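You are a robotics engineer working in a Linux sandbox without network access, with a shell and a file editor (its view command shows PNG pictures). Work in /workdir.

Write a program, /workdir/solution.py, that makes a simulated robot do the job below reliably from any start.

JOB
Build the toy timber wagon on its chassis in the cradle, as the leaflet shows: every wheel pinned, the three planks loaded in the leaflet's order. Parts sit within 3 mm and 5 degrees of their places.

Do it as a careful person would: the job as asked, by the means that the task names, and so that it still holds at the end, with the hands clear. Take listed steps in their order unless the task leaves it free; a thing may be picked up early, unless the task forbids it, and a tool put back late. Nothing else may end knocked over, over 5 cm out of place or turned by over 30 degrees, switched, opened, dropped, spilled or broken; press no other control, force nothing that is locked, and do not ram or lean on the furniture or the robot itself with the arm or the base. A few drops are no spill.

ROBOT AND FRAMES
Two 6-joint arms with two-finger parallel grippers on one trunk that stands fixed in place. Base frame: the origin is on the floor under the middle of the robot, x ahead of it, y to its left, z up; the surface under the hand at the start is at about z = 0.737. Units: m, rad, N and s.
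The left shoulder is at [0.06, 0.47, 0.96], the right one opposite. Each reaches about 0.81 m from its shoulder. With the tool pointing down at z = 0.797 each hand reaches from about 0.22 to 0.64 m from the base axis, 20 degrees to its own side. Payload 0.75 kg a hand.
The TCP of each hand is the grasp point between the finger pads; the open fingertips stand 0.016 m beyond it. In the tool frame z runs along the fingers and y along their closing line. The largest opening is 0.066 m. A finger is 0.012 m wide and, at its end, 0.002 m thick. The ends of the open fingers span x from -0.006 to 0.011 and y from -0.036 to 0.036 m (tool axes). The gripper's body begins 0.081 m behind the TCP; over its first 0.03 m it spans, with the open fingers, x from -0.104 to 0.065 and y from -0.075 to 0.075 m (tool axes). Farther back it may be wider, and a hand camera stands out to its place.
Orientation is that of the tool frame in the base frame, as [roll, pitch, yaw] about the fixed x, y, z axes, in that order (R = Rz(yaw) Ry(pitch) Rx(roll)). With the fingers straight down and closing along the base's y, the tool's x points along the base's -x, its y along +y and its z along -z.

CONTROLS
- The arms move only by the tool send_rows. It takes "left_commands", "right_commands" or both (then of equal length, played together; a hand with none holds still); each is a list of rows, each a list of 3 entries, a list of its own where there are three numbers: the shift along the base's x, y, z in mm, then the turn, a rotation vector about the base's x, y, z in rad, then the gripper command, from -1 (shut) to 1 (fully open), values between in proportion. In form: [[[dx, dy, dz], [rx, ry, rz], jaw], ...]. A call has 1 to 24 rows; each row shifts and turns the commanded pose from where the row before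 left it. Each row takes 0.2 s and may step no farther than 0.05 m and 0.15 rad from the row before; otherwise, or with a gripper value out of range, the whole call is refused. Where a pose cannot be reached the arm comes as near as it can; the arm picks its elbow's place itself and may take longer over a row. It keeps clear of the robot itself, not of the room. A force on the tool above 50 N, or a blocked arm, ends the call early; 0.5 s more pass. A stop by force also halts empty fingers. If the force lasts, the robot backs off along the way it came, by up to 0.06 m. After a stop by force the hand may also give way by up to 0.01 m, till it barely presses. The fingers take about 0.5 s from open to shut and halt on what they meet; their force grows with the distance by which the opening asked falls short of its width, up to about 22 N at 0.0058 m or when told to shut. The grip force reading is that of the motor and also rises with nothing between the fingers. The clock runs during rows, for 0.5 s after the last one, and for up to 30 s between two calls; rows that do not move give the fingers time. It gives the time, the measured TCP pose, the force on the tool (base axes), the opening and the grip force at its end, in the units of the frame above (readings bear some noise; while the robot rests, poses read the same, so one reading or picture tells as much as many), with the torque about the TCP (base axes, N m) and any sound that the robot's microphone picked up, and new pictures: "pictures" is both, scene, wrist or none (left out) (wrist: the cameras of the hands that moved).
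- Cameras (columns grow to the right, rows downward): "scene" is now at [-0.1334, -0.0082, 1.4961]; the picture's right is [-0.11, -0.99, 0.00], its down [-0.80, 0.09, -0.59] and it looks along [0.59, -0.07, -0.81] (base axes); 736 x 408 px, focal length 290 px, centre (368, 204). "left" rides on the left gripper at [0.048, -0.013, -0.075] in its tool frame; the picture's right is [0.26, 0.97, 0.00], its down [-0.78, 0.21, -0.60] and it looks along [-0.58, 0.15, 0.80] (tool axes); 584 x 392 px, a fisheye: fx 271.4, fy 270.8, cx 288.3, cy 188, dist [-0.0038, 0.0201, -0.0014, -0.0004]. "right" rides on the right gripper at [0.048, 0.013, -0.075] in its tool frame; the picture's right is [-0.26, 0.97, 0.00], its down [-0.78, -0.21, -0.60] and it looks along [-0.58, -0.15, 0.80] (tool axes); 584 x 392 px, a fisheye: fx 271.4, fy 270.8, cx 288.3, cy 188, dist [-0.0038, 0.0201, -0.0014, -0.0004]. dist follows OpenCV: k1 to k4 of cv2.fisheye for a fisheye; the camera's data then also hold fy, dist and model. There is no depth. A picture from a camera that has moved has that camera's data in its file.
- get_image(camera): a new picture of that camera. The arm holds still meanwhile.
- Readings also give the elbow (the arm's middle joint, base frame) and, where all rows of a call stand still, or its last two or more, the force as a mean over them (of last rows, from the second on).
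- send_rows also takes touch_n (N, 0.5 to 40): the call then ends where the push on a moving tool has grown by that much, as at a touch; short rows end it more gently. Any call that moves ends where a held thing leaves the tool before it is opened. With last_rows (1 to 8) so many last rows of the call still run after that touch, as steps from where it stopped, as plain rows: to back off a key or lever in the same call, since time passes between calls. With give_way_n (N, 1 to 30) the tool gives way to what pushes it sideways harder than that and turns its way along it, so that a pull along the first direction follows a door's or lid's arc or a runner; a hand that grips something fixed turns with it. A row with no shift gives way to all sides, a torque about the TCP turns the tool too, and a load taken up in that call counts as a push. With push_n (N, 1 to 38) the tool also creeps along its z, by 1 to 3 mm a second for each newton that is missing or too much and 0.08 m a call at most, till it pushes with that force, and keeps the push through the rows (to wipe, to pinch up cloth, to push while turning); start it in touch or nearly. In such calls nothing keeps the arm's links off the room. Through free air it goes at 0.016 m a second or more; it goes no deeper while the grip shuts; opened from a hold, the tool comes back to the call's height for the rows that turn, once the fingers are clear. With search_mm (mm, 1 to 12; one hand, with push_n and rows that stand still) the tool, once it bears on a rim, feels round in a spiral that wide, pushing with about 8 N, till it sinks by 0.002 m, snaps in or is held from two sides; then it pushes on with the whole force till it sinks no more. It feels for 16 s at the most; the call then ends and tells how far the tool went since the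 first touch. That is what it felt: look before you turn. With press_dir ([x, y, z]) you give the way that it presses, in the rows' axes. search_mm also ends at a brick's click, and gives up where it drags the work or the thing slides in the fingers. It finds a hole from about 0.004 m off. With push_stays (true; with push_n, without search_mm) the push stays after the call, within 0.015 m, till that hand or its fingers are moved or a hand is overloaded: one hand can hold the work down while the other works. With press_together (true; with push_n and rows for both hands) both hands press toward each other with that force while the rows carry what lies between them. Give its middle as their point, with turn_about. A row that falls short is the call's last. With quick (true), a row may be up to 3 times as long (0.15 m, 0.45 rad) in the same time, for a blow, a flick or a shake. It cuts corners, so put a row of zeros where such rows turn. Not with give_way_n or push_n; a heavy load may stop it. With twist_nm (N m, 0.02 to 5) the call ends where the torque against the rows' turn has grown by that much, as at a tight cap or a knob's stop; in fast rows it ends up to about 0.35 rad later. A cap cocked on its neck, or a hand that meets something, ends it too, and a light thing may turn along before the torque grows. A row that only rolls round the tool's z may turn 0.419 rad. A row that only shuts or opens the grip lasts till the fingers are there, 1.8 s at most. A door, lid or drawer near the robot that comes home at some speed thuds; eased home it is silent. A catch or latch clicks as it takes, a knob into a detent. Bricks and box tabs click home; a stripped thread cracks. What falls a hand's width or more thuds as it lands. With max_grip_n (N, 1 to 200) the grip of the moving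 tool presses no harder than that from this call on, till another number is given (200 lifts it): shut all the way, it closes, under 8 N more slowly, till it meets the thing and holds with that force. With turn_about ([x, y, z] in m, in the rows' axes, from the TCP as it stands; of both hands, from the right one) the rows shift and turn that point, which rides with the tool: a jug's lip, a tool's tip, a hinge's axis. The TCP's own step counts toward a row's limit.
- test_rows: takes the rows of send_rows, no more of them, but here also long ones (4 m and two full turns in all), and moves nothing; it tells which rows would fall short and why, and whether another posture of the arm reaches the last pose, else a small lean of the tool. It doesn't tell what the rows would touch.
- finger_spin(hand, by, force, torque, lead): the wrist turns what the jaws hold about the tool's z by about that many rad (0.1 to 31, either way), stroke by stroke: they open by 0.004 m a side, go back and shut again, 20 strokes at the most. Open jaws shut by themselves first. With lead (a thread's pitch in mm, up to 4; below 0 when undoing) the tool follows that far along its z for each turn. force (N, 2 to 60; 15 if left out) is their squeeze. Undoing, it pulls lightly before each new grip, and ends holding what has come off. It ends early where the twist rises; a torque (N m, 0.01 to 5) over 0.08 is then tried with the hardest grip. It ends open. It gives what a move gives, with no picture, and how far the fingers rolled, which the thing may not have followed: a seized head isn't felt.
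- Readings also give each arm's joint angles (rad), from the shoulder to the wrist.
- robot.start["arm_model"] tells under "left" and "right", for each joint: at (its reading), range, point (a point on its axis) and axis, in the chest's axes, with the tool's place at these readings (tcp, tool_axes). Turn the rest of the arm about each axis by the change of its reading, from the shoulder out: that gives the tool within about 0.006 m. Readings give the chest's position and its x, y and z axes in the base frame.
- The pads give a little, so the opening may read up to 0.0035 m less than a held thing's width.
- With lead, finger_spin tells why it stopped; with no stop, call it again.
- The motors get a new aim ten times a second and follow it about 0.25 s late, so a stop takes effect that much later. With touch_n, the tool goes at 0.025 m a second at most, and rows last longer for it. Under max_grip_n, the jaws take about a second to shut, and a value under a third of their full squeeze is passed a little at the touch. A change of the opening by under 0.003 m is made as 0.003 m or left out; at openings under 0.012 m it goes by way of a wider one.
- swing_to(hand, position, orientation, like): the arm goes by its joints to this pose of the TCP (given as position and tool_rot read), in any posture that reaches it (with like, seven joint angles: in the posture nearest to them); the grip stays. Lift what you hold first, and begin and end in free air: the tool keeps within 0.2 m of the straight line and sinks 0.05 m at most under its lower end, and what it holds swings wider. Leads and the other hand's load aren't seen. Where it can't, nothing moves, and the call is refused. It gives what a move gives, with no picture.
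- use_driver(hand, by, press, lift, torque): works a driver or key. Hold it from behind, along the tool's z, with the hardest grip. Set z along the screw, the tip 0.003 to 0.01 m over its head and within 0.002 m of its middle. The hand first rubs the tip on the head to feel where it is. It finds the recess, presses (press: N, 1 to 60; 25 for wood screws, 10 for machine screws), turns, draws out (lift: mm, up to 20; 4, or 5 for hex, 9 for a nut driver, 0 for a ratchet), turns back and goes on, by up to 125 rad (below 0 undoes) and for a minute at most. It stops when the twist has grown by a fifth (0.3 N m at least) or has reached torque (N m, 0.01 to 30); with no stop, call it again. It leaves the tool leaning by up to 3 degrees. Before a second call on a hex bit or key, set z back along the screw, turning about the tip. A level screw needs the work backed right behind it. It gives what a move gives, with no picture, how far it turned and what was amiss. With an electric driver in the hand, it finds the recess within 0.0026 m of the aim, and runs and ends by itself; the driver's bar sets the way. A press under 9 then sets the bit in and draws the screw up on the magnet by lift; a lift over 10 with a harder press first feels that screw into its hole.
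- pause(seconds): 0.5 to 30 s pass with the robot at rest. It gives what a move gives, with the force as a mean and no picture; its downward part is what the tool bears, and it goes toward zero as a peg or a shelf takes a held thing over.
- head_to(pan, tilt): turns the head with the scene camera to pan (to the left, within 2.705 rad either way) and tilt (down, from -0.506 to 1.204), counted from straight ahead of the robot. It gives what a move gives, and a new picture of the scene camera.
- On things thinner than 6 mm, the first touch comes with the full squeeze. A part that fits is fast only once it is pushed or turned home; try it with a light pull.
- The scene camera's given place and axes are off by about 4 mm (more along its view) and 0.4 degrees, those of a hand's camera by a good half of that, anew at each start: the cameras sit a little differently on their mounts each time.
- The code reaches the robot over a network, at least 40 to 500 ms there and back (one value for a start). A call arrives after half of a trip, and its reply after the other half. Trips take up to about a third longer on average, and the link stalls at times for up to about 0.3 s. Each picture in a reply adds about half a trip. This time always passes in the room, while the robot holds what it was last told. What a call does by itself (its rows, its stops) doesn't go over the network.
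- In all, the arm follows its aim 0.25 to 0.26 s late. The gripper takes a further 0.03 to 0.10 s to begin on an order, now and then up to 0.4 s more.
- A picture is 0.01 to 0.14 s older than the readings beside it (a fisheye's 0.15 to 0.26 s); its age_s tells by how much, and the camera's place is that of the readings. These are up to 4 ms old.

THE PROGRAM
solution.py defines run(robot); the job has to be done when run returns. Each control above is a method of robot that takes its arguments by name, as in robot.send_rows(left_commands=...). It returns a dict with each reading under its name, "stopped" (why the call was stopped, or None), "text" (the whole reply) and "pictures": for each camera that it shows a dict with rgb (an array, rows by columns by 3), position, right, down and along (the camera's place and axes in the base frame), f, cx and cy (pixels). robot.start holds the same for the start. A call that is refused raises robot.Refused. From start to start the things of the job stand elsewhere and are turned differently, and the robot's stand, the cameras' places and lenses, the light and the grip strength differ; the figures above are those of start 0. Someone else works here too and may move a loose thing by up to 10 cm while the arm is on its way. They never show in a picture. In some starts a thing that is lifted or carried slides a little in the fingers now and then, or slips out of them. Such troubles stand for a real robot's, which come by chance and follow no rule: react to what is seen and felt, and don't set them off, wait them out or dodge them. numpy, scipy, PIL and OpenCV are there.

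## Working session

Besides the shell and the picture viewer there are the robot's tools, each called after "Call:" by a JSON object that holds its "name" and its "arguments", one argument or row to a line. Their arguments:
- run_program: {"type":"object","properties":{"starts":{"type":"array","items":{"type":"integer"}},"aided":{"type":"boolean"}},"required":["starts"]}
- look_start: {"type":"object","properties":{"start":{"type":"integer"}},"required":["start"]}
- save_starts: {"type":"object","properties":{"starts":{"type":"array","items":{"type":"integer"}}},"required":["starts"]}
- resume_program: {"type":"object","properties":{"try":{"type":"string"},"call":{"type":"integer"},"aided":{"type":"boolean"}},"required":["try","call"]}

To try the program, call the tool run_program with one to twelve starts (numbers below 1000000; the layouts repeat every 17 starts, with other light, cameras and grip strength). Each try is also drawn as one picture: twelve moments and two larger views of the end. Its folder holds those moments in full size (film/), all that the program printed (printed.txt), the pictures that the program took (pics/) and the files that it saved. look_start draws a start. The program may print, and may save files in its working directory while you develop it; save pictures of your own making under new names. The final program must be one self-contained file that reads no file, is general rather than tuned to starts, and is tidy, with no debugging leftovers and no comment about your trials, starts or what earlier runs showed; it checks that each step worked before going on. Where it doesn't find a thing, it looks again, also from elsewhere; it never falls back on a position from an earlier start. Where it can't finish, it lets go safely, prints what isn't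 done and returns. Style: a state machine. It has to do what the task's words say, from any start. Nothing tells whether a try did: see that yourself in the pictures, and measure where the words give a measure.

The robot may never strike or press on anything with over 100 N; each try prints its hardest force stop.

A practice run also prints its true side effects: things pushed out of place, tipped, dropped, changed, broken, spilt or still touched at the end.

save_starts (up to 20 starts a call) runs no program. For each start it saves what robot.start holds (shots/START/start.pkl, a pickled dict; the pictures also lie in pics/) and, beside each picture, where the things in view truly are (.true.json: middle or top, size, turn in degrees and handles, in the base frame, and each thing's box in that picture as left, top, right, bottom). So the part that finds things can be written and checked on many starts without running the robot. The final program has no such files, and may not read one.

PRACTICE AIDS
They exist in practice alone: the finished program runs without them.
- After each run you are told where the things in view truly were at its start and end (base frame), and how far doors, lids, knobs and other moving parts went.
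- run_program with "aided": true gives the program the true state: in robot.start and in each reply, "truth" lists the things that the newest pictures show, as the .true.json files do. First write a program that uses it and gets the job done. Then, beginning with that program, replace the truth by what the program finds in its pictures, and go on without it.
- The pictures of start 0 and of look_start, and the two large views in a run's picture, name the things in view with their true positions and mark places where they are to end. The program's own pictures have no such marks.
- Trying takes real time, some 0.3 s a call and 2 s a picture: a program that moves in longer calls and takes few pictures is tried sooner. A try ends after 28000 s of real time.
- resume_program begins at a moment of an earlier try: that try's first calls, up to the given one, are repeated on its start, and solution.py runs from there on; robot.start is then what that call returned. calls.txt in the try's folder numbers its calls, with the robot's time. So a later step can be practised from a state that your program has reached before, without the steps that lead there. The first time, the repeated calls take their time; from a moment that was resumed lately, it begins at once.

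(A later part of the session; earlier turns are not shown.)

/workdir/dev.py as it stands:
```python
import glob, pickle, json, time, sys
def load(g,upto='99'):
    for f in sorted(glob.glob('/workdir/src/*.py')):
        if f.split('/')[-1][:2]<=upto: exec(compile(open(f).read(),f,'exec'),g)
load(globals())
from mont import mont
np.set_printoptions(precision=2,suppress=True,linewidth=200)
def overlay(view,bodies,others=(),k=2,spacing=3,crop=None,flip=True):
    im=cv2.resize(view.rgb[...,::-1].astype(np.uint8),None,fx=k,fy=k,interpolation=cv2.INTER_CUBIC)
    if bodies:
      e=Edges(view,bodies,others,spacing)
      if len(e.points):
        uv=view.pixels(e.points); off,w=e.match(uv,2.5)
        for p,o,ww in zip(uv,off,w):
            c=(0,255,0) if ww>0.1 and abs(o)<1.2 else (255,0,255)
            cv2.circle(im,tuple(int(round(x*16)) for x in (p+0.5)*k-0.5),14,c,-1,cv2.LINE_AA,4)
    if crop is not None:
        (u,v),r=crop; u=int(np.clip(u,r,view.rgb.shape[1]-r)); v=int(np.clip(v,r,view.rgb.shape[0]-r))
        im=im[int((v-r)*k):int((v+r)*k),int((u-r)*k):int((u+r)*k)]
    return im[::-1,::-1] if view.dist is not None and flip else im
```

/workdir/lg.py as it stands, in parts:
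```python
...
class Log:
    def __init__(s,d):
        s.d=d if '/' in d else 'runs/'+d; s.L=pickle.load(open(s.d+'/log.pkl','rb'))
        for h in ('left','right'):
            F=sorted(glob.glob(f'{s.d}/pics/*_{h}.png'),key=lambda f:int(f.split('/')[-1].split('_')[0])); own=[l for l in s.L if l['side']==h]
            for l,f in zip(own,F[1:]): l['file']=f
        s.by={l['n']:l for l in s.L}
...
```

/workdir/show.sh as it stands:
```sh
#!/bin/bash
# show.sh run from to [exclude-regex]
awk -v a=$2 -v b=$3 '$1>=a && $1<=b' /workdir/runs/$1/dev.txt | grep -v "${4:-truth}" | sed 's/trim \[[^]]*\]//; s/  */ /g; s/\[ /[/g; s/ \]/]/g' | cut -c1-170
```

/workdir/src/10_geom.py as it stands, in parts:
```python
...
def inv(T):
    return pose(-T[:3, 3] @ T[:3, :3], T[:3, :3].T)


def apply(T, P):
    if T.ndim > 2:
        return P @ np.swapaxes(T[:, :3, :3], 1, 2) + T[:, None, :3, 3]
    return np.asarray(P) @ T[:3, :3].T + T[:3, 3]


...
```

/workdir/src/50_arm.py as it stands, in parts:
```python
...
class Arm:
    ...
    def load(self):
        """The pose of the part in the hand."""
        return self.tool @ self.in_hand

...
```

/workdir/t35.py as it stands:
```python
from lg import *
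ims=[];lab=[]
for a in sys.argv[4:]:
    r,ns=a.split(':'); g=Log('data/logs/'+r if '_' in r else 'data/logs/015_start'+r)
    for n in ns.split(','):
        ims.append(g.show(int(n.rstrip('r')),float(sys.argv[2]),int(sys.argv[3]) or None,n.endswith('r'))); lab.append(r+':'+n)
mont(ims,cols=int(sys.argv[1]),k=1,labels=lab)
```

```bash
cd /workdir && for s in 3 7 10 21 25 26 31; do echo "-- $s"; grep "TRUE" runs/015_start$s/dev.txt | grep "plank" | sed 's/.*TRUE //; s/  */ /g' | tr '\n' '|'; echo;  grep "TRUE" runs/015_start$s/dev.txt | grep "pin\|wheel" | sed 's/.*TRUE //; s/[a-z]//g; s/  */ /g' | tr '\n' '|'; echo; grep " seat .*plank" runs/015_start$s/dev.txt | sed 's/ true-seen.*//; s/seat//; s/plank//; s/  */ /g' | cut -c1-48 | tr '\n' '|'; echo; done
```

```text
-- 3
dark plank [ 2.5 -1.8 0.1] 0|pale plank [ 0.5 -3.8 0.1] 0|reddish plank [ 0.5 -1.8 0.1] 0|
 [ 0.1 0.4 -0.8] 90| [ 0.2 -0.8 -0.8] 90| [-0.2 1.1 -0.8] 90| [-0.1 -0.1 -0.8] 90| [-0.4 0.6 -0.1] 4| [ 0.8 1. -0.1] 4| [-0.8 -0.6 -0.1] 3| [ 0.4 -0.3 -0.1] 4|
446 dark 1 0.91/122 1.6 [ 1.5 0.1 -0.2 -0.1 -0.1|474 pale 1 0.99/140 1.0 [ 0.1 -0.9 -0.1 0.1 -0.2|496 reddish 1 0.97/162 2.1 [-0.1 -1.7 -0. 0.1 -0|501 reddish 1 0.90/169 1.8 [-0.1 -1.6 -0.2 -0.1 |503 dark 1 0.88/59 2.5 [ 2.3 -0.8 -2. 0.2 -0. 0.|503 pale 1 0.74/71 1.4 [ 0. -1.3 -2.9 0.1 -0. 0.|503 reddish 1 0.88/149 1.8 [-0.3 -1.5 -0.2 -0.2 |507 dark 2 0.66/119 2.5 [-1.4 -2. 0.3 0.2 -0. 0.|511 dark 3 0.68/117 3.2 [ 2.3 -2. 0.2 0.1 -0. 0.|515 dark 4 0.74/201 2.3 [-0.9 -2. 0.2 0.1 -0.1 0|518 dark 5 0.77/276 2.3 [-0.8 -2. 0.2 0.2 -0.1 0|522 dark 6 0.78/298 2.5 [ 1.5 -1.9 0.2 0.5 -0.1 |
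-- 7
dark plank [-0.4 -1.1 -0.7] 0|pale plank [ 0.6 -1.2 -0.3] 0|
 [-0. -1.2 -0.4] 90| [-0.2 -0.6 -0.4] 90| [ 0.4 -0.8 -0.2] 90| [ 0.2 -0.2 -0.2] 90| [ 0.8 -0. -0.3] 4| [-0.6 -0.3 0.4] 4| [-0.1 0.1 -0.3] 4| [-0.4 0.7 0.4] 4|
578 dark 1 0.92/118 0.9 [-0.9 -0.1 0.1 0. 0.1 0.|598 pale 1 0.99/134 0.3 [ 0.2 -0.2 -0.3 0.1 0. -|620 reddish 1 0.85/123 3.4 [ 0.3 -2.7 -0.3 0.1 -|625 reddish 1 0.96/175 2.4 [ 0.5 -1.6 -1.1 0.1 -|629 reddish 2 0.88/318 2.8 [-1.1 -1.9 -0.5 0.1 -|633 reddish 3 0.88/470 3.0 [ 1.5 -1.9 -0.6 0. -0|637 reddish 4 0.87/612 2.5 [-0.6 -1.9 -0.5 0.1 -|640 reddish 5 0.90/803 2.5 [-0.1 -1.9 -0.5 -0. -|644 reddish 6 0.87/931 2.6 [-0.7 -1.9 -0.4 0. -0|649 dark 1 0.88/117 1.3 [-1.1 -0.5 0. 0.1 0. -0.|649 pale 1 0.92/51 0.6 [-0.2 -0.2 -0.6 0. 0.1 -0|649 reddish 1 0.99/159 1.9 [ 0.6 -1.1 -1.1 -0.1 |
-- 10
dark plank [-0.4 -0.3 0.2] 0|pale plank [ 1.7 0.6 -0.3] 0|
 [-0.7 -0.4 -0.9] 90| [-0.9 -0.2 -0.9] 90| [ 0.2 -1.4 -0.6] 90| [ 0. -0.2 -0.6] 90| [0.2 0.3 0.3] 4| [-0.8 -0.7 0. ] 3| [0.1 0. 0.3] 4| [ 0.2 -0. 0. ] 4|
478 dark 1 0.90/122 0.8 [-0.8 -0.2 -0.5 0.1 -0.1|498 pale 1 0.99/133 1.0 [ 0.9 0.3 -0.2 0.2 -0.2 |520 reddish 1 0.98/140 0.6 [-0.3 -0.4 -0.1 0.1 -|525 dark 1 0.94/102 1.0 [-0.7 -0.5 0.8 -0.2 -0.2|525 pale 1 0.99/43 0.9 [ 0.9 0.1 0.2 -0. 0. -0.1|525 reddish 1 0.94/150 0.7 [-0.2 -0.6 0.3 0.1 -0|
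-- 21
dark plank [9.5 1.1 0. ] 0|pale plank [1.3 1.2 0.2] 0|
 [-0.7 0.1 -0.7] 90| [ 0.6 -0.4 -0.7] 90| [-0.3 -0.9 -0.6] 90| [ 0.7 -0.4 -0.6] 90| [ 0.3 -0.1 0.1] 4| [ 0.1 -0.1 0. ] 4| [-0.1 -0.3 0.1] 4| [-0.4 0.7 0. ] 4|
482 dark 1 0.54/66 1.3 [-0.1 0.8 -0. 0. -0.1 0.6|507 pale 1 0.98/134 1.5 [ 1. 0.9 -0. 0.1 -0.2 0.|539 reddish 1 0.99/123 0.6 [-0.4 0.3 -0. 0.1 0. |544 dark 1 0.83/87 1.8 [ 1.5 0.7 0.9 0.3 -0. 0.3|544 pale 1 0.98/49 1.5 [ 1.3 0.3 -0. 0. 0. 0.4] |544 reddish 1 0.98/135 0.6 [-0.4 0.3 -0.1 0.2 -0|
-- 25
dark plank [ 0.3 -0.6 -0.9] 0|pale plank [ 0.1 0.4 -0.1] 0|reddish plank [ 1.3 -0.4 -0.3] 0|
 [ 0.2 -1.7 -0.8] 90| [ 0.5 0.4 -0.8] 90| [-0.3 0.3 -0.3] 90| [-0.5 -0.8 -0.3] 90| [ 0.2 0.2 -0.3] 4| [0.4 0.2 0.2] 4| [-1. -0.6 -0.3] 4| [ 1.2 -0.3 0.2] 4|
537 dark 1 0.94/126 0.8 [ 0.7 0.2 -0.2 -0. -0.1 |562 pale 1 1.00/134 0.3 [-0.3 0. -0.1 0.1 -0.1 0|584 reddish 1 0.99/141 0.6 [ 0.3 -0.3 -0.3 0.1 -|588 dark 1 0.99/100 0.5 [ 0. 0.1 -0.5 -0. 0. 0.6|588 pale 1 0.99/83 0.3 [ 0.1 -0.1 0. -0.2 -0. 0.|588 reddish 1 1.00/87 0.6 [ 0.4 -0.2 -0.2 0.2 -0|
-- 26
dark plank [-0.9 1.6 -0.9] 0|pale plank [ 1.7 -0.1 -0.5] 0|reddish plank [ 0.7 0.1 -0.1] 0|
 [ 0.3 -0.2 -0.8] 90| [ 0.2 0.2 -0.8] 90| [-0.7 0.7 -0.6] 90| [-0.1 -0.2 -0.6] 90| [0. 0.6 0.3] 4| [0.1 0. 0.1] 4| [ 0.1 -0.4 0.3] 4| [-0.5 0.2 0.1] 4|
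503 dark 1 0.94/121 1.6 [-0.1 1.2 0.3 -0.1 -0.1 |523 pale 1 1.00/143 1.1 [ 1. -0.3 -0.1 0.1 -0.2 |547 reddish 1 0.99/141 0.7 [ 0.6 -0.2 -0.1 0. -0|552 dark 1 0.89/76 1.7 [-0.7 1. 1.7 -0. -0.1 -0.|552 pale 1 0.77/100 0.6 [-0.6 -0.1 0.1 -0.1 -0. |552 reddish 1 0.96/117 0.9 [ 0.9 -0.1 -0.3 0.1 -|
-- 31
dark plank [12.1 -1.8 -0.6] 0|pale plank [ 1.1 -2.4 -0.3] 0|
 [ 0.3 1.1 -0.9] 90| [ 0.4 -0.3 -0.9] 90| [-0.4 0.3 -0.7] 90| [ 0.6 -0. -0.7] 90| [-0.3 0.3 0.1] 4| [-0.5 0.1 -0.1] 4| [-0.5 -0.1 0.1] 4| [ 0.3 -0.3 -0.1] 3|
510 dark 1 0.56/71 1.1 [ 0. -1.1 0. 0. -0. 0. ] |530 pale 1 0.96/131 1.1 [ 0.7 -0.8 -0. 0.1 -0.3 |552 reddish 1 0.90/130 3.4 [ 1.4 -2.9 0. 0.1 -0.|557 reddish 1 0.90/140 1.6 [ 1.4 -0.6 -1.2 -0.3 |559 dark 1 0.84/81 1.7 [ 1.6 -0.3 -1.3 0.4 -0.1 |559 pale 1 0.80/77 1.2 [ 0.7 -0.8 -1. -0. 0. 0.2|559 reddish 1 0.93/144 1.1 [-0. -0.8 -0.6 -0.5 -|
```

```bash
cd /workdir && for s in 3 7 10 21 25 26 31; do grep "TRUE" runs/015_start$s/dev.txt | grep "stake\|bolster" | sed 's/.*TRUE //; s/[a-z]//g; s/  */ /g' | tr '\n' '|'; echo; done; ./show.sh 015_start3 456 497 "sight" | grep -v == | sed 's/watch.*fix/w/' | cut -c1-130; ./show.sh 015_start7 610 621 "sight" | grep -v == | sed 's/watch.*fix/w/' | cut -c1-130
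```

```text
 [-0.6 -0.5 0.2] 0| [ 0.6 -0.2 0.2] 0| [-1.3 -0.1 0.1] 0| [ 0.1 -2. 0.1] 5| [-0.1 -0.7 0.1] 0| [ 1.3 -2.6 0.1] 5|
 [-0.2 -0.4 -0.1] 0| [ 0.5 0.1 -0.1] 0| [ 1.1 -0.1 -0.3] 180| [-0.5 -1.8 -0.3] 3| [-0.3 0.6 -0.3] 0| [ 0.2 -0.3 -0.3] 2|
 [ 0.2 0.2 -0.3] 0| [ 0.2 0.1 -0.3] 0| [ 0.6 -0.3 -0.4] 0| [-0.3 -0.3 -0.4] 0| [ 0.6 -0.4 -0.4] 0| [-1.3 -0.3 -0.4] 0|
 [ 0.1 -0.2 -0.2] 0| [-0. -0.2 -0.2] 0| [ 0.9 -0.4 0.2] 0| [-0.7 0.1 0.2] 0| [ 0.8 -0.4 0.2] 0| [-0.8 0.1 0.2] 0|
 [-0.5 0.3 0. ] 0| [-0.3 0.3 0. ] 0| [-1.1 -0.1 -0.2] 0| [ 0.1 0.6 -0.2] 0| [ 0.1 0.1 -0.2] 0| [ 0.3 0.6 -0.2] 0|
 [-0.1 -0.4 -0.4] 0| [ 0.3 -0. -0.4] 0| [ 0. -0.1 -0.5] 0| [-0.9 0.5 -0.5] 0| [ 0.7 1.3 -0.5] 2| [ 0.5 0.6 -0.5] 0|
 [0.6 0.1 0. ] 0| [ 0.4 -0.1 0. ] 0| [ 0.1 -0.7 -0.4] 0| [ 0.2 -1.1 -0.4] 3| [-0.1 0.1 -0.4] 0| [ 1. -1.2 -0.4] 3|
457 mv 35 miss [0.1 0.5 0.5] F [-2.7 3.1 -0.8]
458 w [-2. -0.4 -1.3] inhand [-0.3 0.1 -0. 0.2 -0.1 -0.1] gap 42.9 F [-2.7 3.1 -0.8]
458 off [-3.7 0.4 64.5 0.2 -1. -0.1] depth 37.1 0.90/358
459 mv 5 miss [-1.3 0.1 -2.3] F [-1.1 0.4 -0.6]
460 mv 1 miss [-0.5 -0.5 -1.8] F [-2.1 0.5 -0.9]
461 mv 11 miss [1.5 -0.8 2.6] F [-0.2 0.2 0.5]
462 w [-1.1 0.1 -1.1] inhand [-0.3 0.1 -0. 0.2 -0.1 -0.1] gap 42.9 F [-0.2 0.2 0.5]
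462 off [2.4 -0.3 33.6 -0.3 -0.3 -0.1] depth 37.1 0.88/447
463 mv 15 miss [0.9 -0.4 -0.3] F [0.2 -1. 5.9]
464 w [0.1 0.7 -0.9] inhand [-0.3 0.1 -0. 0.2 -0.1 -0.1] gap 42.9 F [0.2 -1. 5.9]
464 off [2. 0.1 0.2 0.1 -0.2 -0.4] depth 37.1 0.83/463
465 mv 1 miss [0.4 -1.9 1.8] F [3.1 -3.9 -1.1]
466 mv 1 miss [-0.4 -0.3 -0.6] F [-2.2 3.1 -0.7]
467 mv 3 miss [-0.5 -1.5 -0.] F [0.1 -1.4 2.3]
468 w [0.4 0.8 -0.4] inhand [-0.3 0.1 -0. 0.2 -0.1 -0.1] gap 42.9 F [0.1 -1.4 2.3]
468 off [-0.7 -1.8 0.4 -0. -0.2 -0.6] depth 37.1 0.77/418
469 mv 1 miss [-0.1 0.1 1.] F [-0. -1.5 -1.9]
470 mv 3 miss [0.1 -1. 2.1] F [-0.1 -1.1 0.4]
471 w [0.5 0.7 -0.9] inhand [-0.3 0.1 -0. 0.2 -0.1 -0.1] gap 42.9 F [-0.1 -1.1 0.4]
471 off [0.2 -1.1 1.5 -0.6 -0.2 -0.2] depth 37.1 0.81/449
473 mv 8 miss [1.6 0.9 1.7] F [0.4 -1.4 -1.2]
474 wagon x -1.5 0.77/534 0.91/235
474 seat pale plank 1 0.99/140 1.0 [0.1 -0.9 -0.1 0.1 -0.2 -0.1] True true-seen [-2.9 3.4 3.1] tilt 0
474 reddish plank [107.4 270.6 13.9] -> reddish plank left cost 1.02 grip 19 open 57 toolz [-0.1 -6.4 -7.7]
477 mv 38 miss [1.4 -0.1 0.9] F [-3.2 0.5 2.2]
479 mv 5 miss [-0.3 0.2 0.8] F [0.3 0.8 1.3]
481 mv 3 miss [-0.6 0.5 0.6] F [-0.9 -0.1 1.4]
483 mv 6 miss [-0.6 -0.7 0.] F [3.7 -0.4 -1.9]
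484 w [2. 1. 2.] inhand [-0.1 0.2 0.6 0.1 -0.8 0.] gap 42.9 F [3.7 -0.4 -1.9]
487 mv 49 miss [0.7 0.3 0.4] F [-0.1 1.4 0.6]
488 w [-2. 0.1 -0.7] inhand [-0.1 0.2 0.6 0.1 -0.8 0.] gap 42.9 F [-0.1 1.4 0.6]
488 off [-2.6 1. 52.6 0.3 -0.9 -0.3] depth 25.0 0.86/327
489 mv 5 miss [-1.2 0.1 0.] F [-0.4 -0.4 -0.3]
490 mv 11 miss [0. 0.3 -2.6] F [-3.3 3.6 -1.4]
491 w [-0.6 0.8 -0.4] inhand [-0.1 0.2 0.6 0.1 -0.8 0.] gap 42.9 F [-3.3 3.6 -1.4]
491 off [1.1 0.8 16.8 -0. 0. -0.] depth 25.0 0.86/436
492 mv 8 miss [-0.2 -0.4 0.3] F [-1.2 1.6 4.1]
493 w [-0.5 0.9 -0.9] inhand [-0.1 0.2 0.6 0.1 -0.8 0.] gap 42.9 F [-1.2 1.6 4.1]
493 off [-0.2 -0.6 -0.1 0.2 -0.6 -0.] depth 25.0 0.84/491
495 mv 8 miss [1.4 1.2 0.6] F [0.3 -0.4 -1.1]
496 seat reddish plank 1 0.97/162 2.1 [-0.1 -1.7 -0. 0.1 -0.4 0.4] True 
611 mv 47 miss [1.3 -0.3 0.2] F [-1.9 3.5 -0.6]
612 w [-0.8 1.9 -0.1] inhand [0.4 0. 0.2 0. -0.1 -0.1] gap 41.7 F [-1.9 3.5 -0.6]
612 off [0.3 1. 53.2 -0.2 0.3 0.5] depth 24.3 0.95/368
613 mv 6 miss [0.8 0.4 -1.1] F [0.4 0.6 0.6]
614 mv 11 miss [-0.5 0.5 -1.6] F [-1.3 1.8 -0.1]
615 w [-0.3 1.5 0.3] inhand [0.4 0. 0.2 0. -0.1 -0.1] gap 41.7 F [-1.3 1.8 -0.1]
615 off [-0.1 0.8 16.6 0.1 0.4 -0.3] depth 24.3 0.91/459
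616 mv 8 miss [0.1 0.4 -0.7] F [0.5 -0.4 2.8]
617 w [-0. 1.7 0.5] inhand [0.4 0. 0.2 0. -0.1 -0.1] gap 41.7 F [0.5 -0.4 2.8]
617 off [0.1 0.6 -0.5 -0.2 0.2 -0.] depth 24.3 0.88/473
619 mv 8 miss [-0.3 -1.2 1.2] F [-0.4 0.1 -1.3]
620 seat reddish plank 1 0.85/123 3.4 [0.3 -2.7 -0.3 0.1 -0. -0.9] True 
```

```bash
cd /workdir && cat > t38.py <<'E'
from lg import *
for a in sys.argv[1:]:
    r,n0=a.split(':'); L=pickle.load(open('data/logs/'+r+'/log.pkl','rb')); print(r); F=None
    for l in L:
        if l['n']<int(n0) or l['n']>int(n0)+75: continue
        F=l['frame'] if F is None else F
        print(l['n'],*['%s%s'%(t['name'].replace('wagon ','')[:4],np.r_[apply(inv(F),np.array(t['centre'])*1000)[:2],t['tilt']%90].round().astype(int).tolist()) for t in sorted(l['truth'] or [],key=lambda t:t['name']) if 'centre' in t and any(w in t['name'] for w in('plank','stake','bolster')) and abs(apply(inv(F),np.array(t['centre'])*1000)[1])<60])
E
python3 t38.py 015_start3:458 015_start7:598 | sed 's/, /,/g' | head -28; python3 t35.py 3 1.1 0 7:617,620 3:471,491,493,496
```

```text
015_start3
458 dark[29,3,0] pale[25,3,0] bols[95,4,0] bols[-40,3,0] stak[-40,-25,0] stak[-41,32,0] stak[94,-24,0] stak[96,32,0]
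462 dark[29,3,0] pale[31,3,1] bols[95,4,0] bols[-40,3,0] stak[-40,-25,0] stak[-41,32,0] stak[94,-24,0] stak[96,32,0]
464 dark[29,3,0] pale[30,3,0] bols[95,4,0] bols[-40,3,0] stak[-40,-25,0] stak[-41,32,0] stak[94,-25,0] stak[96,32,0]
468 dark[30,2,0] pale[27,1,1] bols[95,3,0] bols[-40,3,0] stak[-40,-25,0] stak[-41,32,0] stak[96,-26,3] stak[94,31,0]
471 dark[30,2,0] pale[28,2,1] bols[95,3,0] bols[-40,3,0] stak[-40,-25,0] stak[-41,32,0] stak[96,-26,3] stak[94,31,0]
474 dark[30,2,0] pale[28,2,0] bols[95,3,0] bols[-40,3,0] stak[-40,-25,0] stak[-41,32,0] stak[96,-26,2] stak[94,31,0]
478 dark[30,2,0] pale[28,2,0] bols[95,3,0] bols[-40,3,0] stak[-40,-25,0] stak[-41,32,0] stak[96,-26,2] stak[94,31,0]
480 dark[30,2,0] pale[28,2,0] bols[95,3,0] bols[-40,3,0] stak[-40,-25,0] stak[-41,32,0] stak[96,-26,2] stak[94,31,0]
484 dark[30,2,0] pale[28,2,0] bols[95,3,0] bols[-40,3,0] stak[-40,-25,0] stak[-41,32,0] stak[96,-26,2] stak[94,31,0]
488 dark[30,2,0] pale[28,2,0] bols[95,3,0] bols[-40,3,0] stak[-40,-25,0] stak[-41,32,0] stak[96,-26,2] stak[94,31,0]
491 dark[30,2,0] pale[28,2,0] bols[95,3,0] bols[-40,3,0] stak[-40,-25,0] stak[-41,32,0] stak[96,-26,2] stak[94,31,0]
493 dark[30,2,0] pale[28,2,0] bols[95,3,0] bols[-40,3,0] stak[-40,-25,0] stak[-41,32,0] stak[96,-26,2] stak[94,31,0]
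496 dark[30,1,0] pale[28,-1,0] bols[95,3,0] bols[-40,3,0] stak[-39,-28,5] stak[-41,31,0] stak[96,-27,5] stak[94,32,0]
501 dark[30,1,0] pale[28,-1,0] bols[95,3,0] bols[-40,3,0] stak[-39,-28,5] stak[-41,31,0] stak[96,-27,5] stak[94,32,0]
503 dark[30,1,0] pale[28,-1,0] redd[28,1,0] bols[95,3,0] bols[-40,3,0] stak[-39,-28,5] stak[-41,31,0] stak[96,-27,5] stak[94,32,0]
507 dark[30,1,0] pale[28,-1,0] bols[95,3,0] bols[-40,3,0] stak[-39,-28,5] stak[-41,31,0] stak[96,-27,5] stak[94,32,0]
511 dark[30,1,0] pale[28,-1,0] bols[95,3,0] bols[-40,3,0] stak[-39,-28,5] stak[-41,31,0] stak[96,-27,5] stak[94,32,0]
515 dark[30,1,0] pale[28,-1,0] bols[95,3,0] bols[-40,3,0] stak[-39,-28,5] stak[-41,31,0] stak[96,-27,5] stak[94,32,0]
518 dark[30,1,0] pale[28,-1,0] redd[28,1,0] bols[95,3,0] bols[-40,3,0] stak[-39,-28,5] stak[-41,31,0] stak[96,-27,5] stak[94,32,0]
522 dark[30,1,0] pale[28,-1,0] bols[95,3,0] bols[-40,3,0] stak[-39,-28,5] stak[-41,31,0] stak[96,-27,5] stak[94,32,0]
526 dark[30,1,0] pale[28,-1,0] bols[95,3,0] bols[-40,3,0] stak[-39,-28,5] stak[-41,31,0] stak[96,-27,5] stak[94,32,0]
528 dark[30,1,0] pale[28,-1,0] bols[95,3,0] bols[-40,3,0] stak[-39,-28,5] stak[-41,31,0] stak[96,-27,5] stak[94,32,0]
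532 dark[30,1,0] pale[28,0,0] redd[28,1,0] bols[95,3,0] bols[-40,3,0] stak[-40,-27,4] stak[-41,31,0] stak[96,-27,4] stak[94,32,0]
015_start7
598 dark[37,-5,0] pale[38,-4,0] bols[103,-5,0] bols[-28,-3,0] stak[-29,-31,0] stak[-29,24,0] stak[105,23,0] stak[103,-32,0]
602 dark[37,-5,0] pale[38,-4,0] bols[103,-5,0] bols[-28,-3,0] stak[-29,-31,0] stak[-29,24,0] stak[105,23,0] stak[103,-32,0]
604 dark[37,-5,0] pale[38,-4,0] bols[103,-5,0] bols[-28,-3,0] stak[-29,-31,0] stak[-29,24,0] stak[105,23,0] stak[103,-32,0]
```

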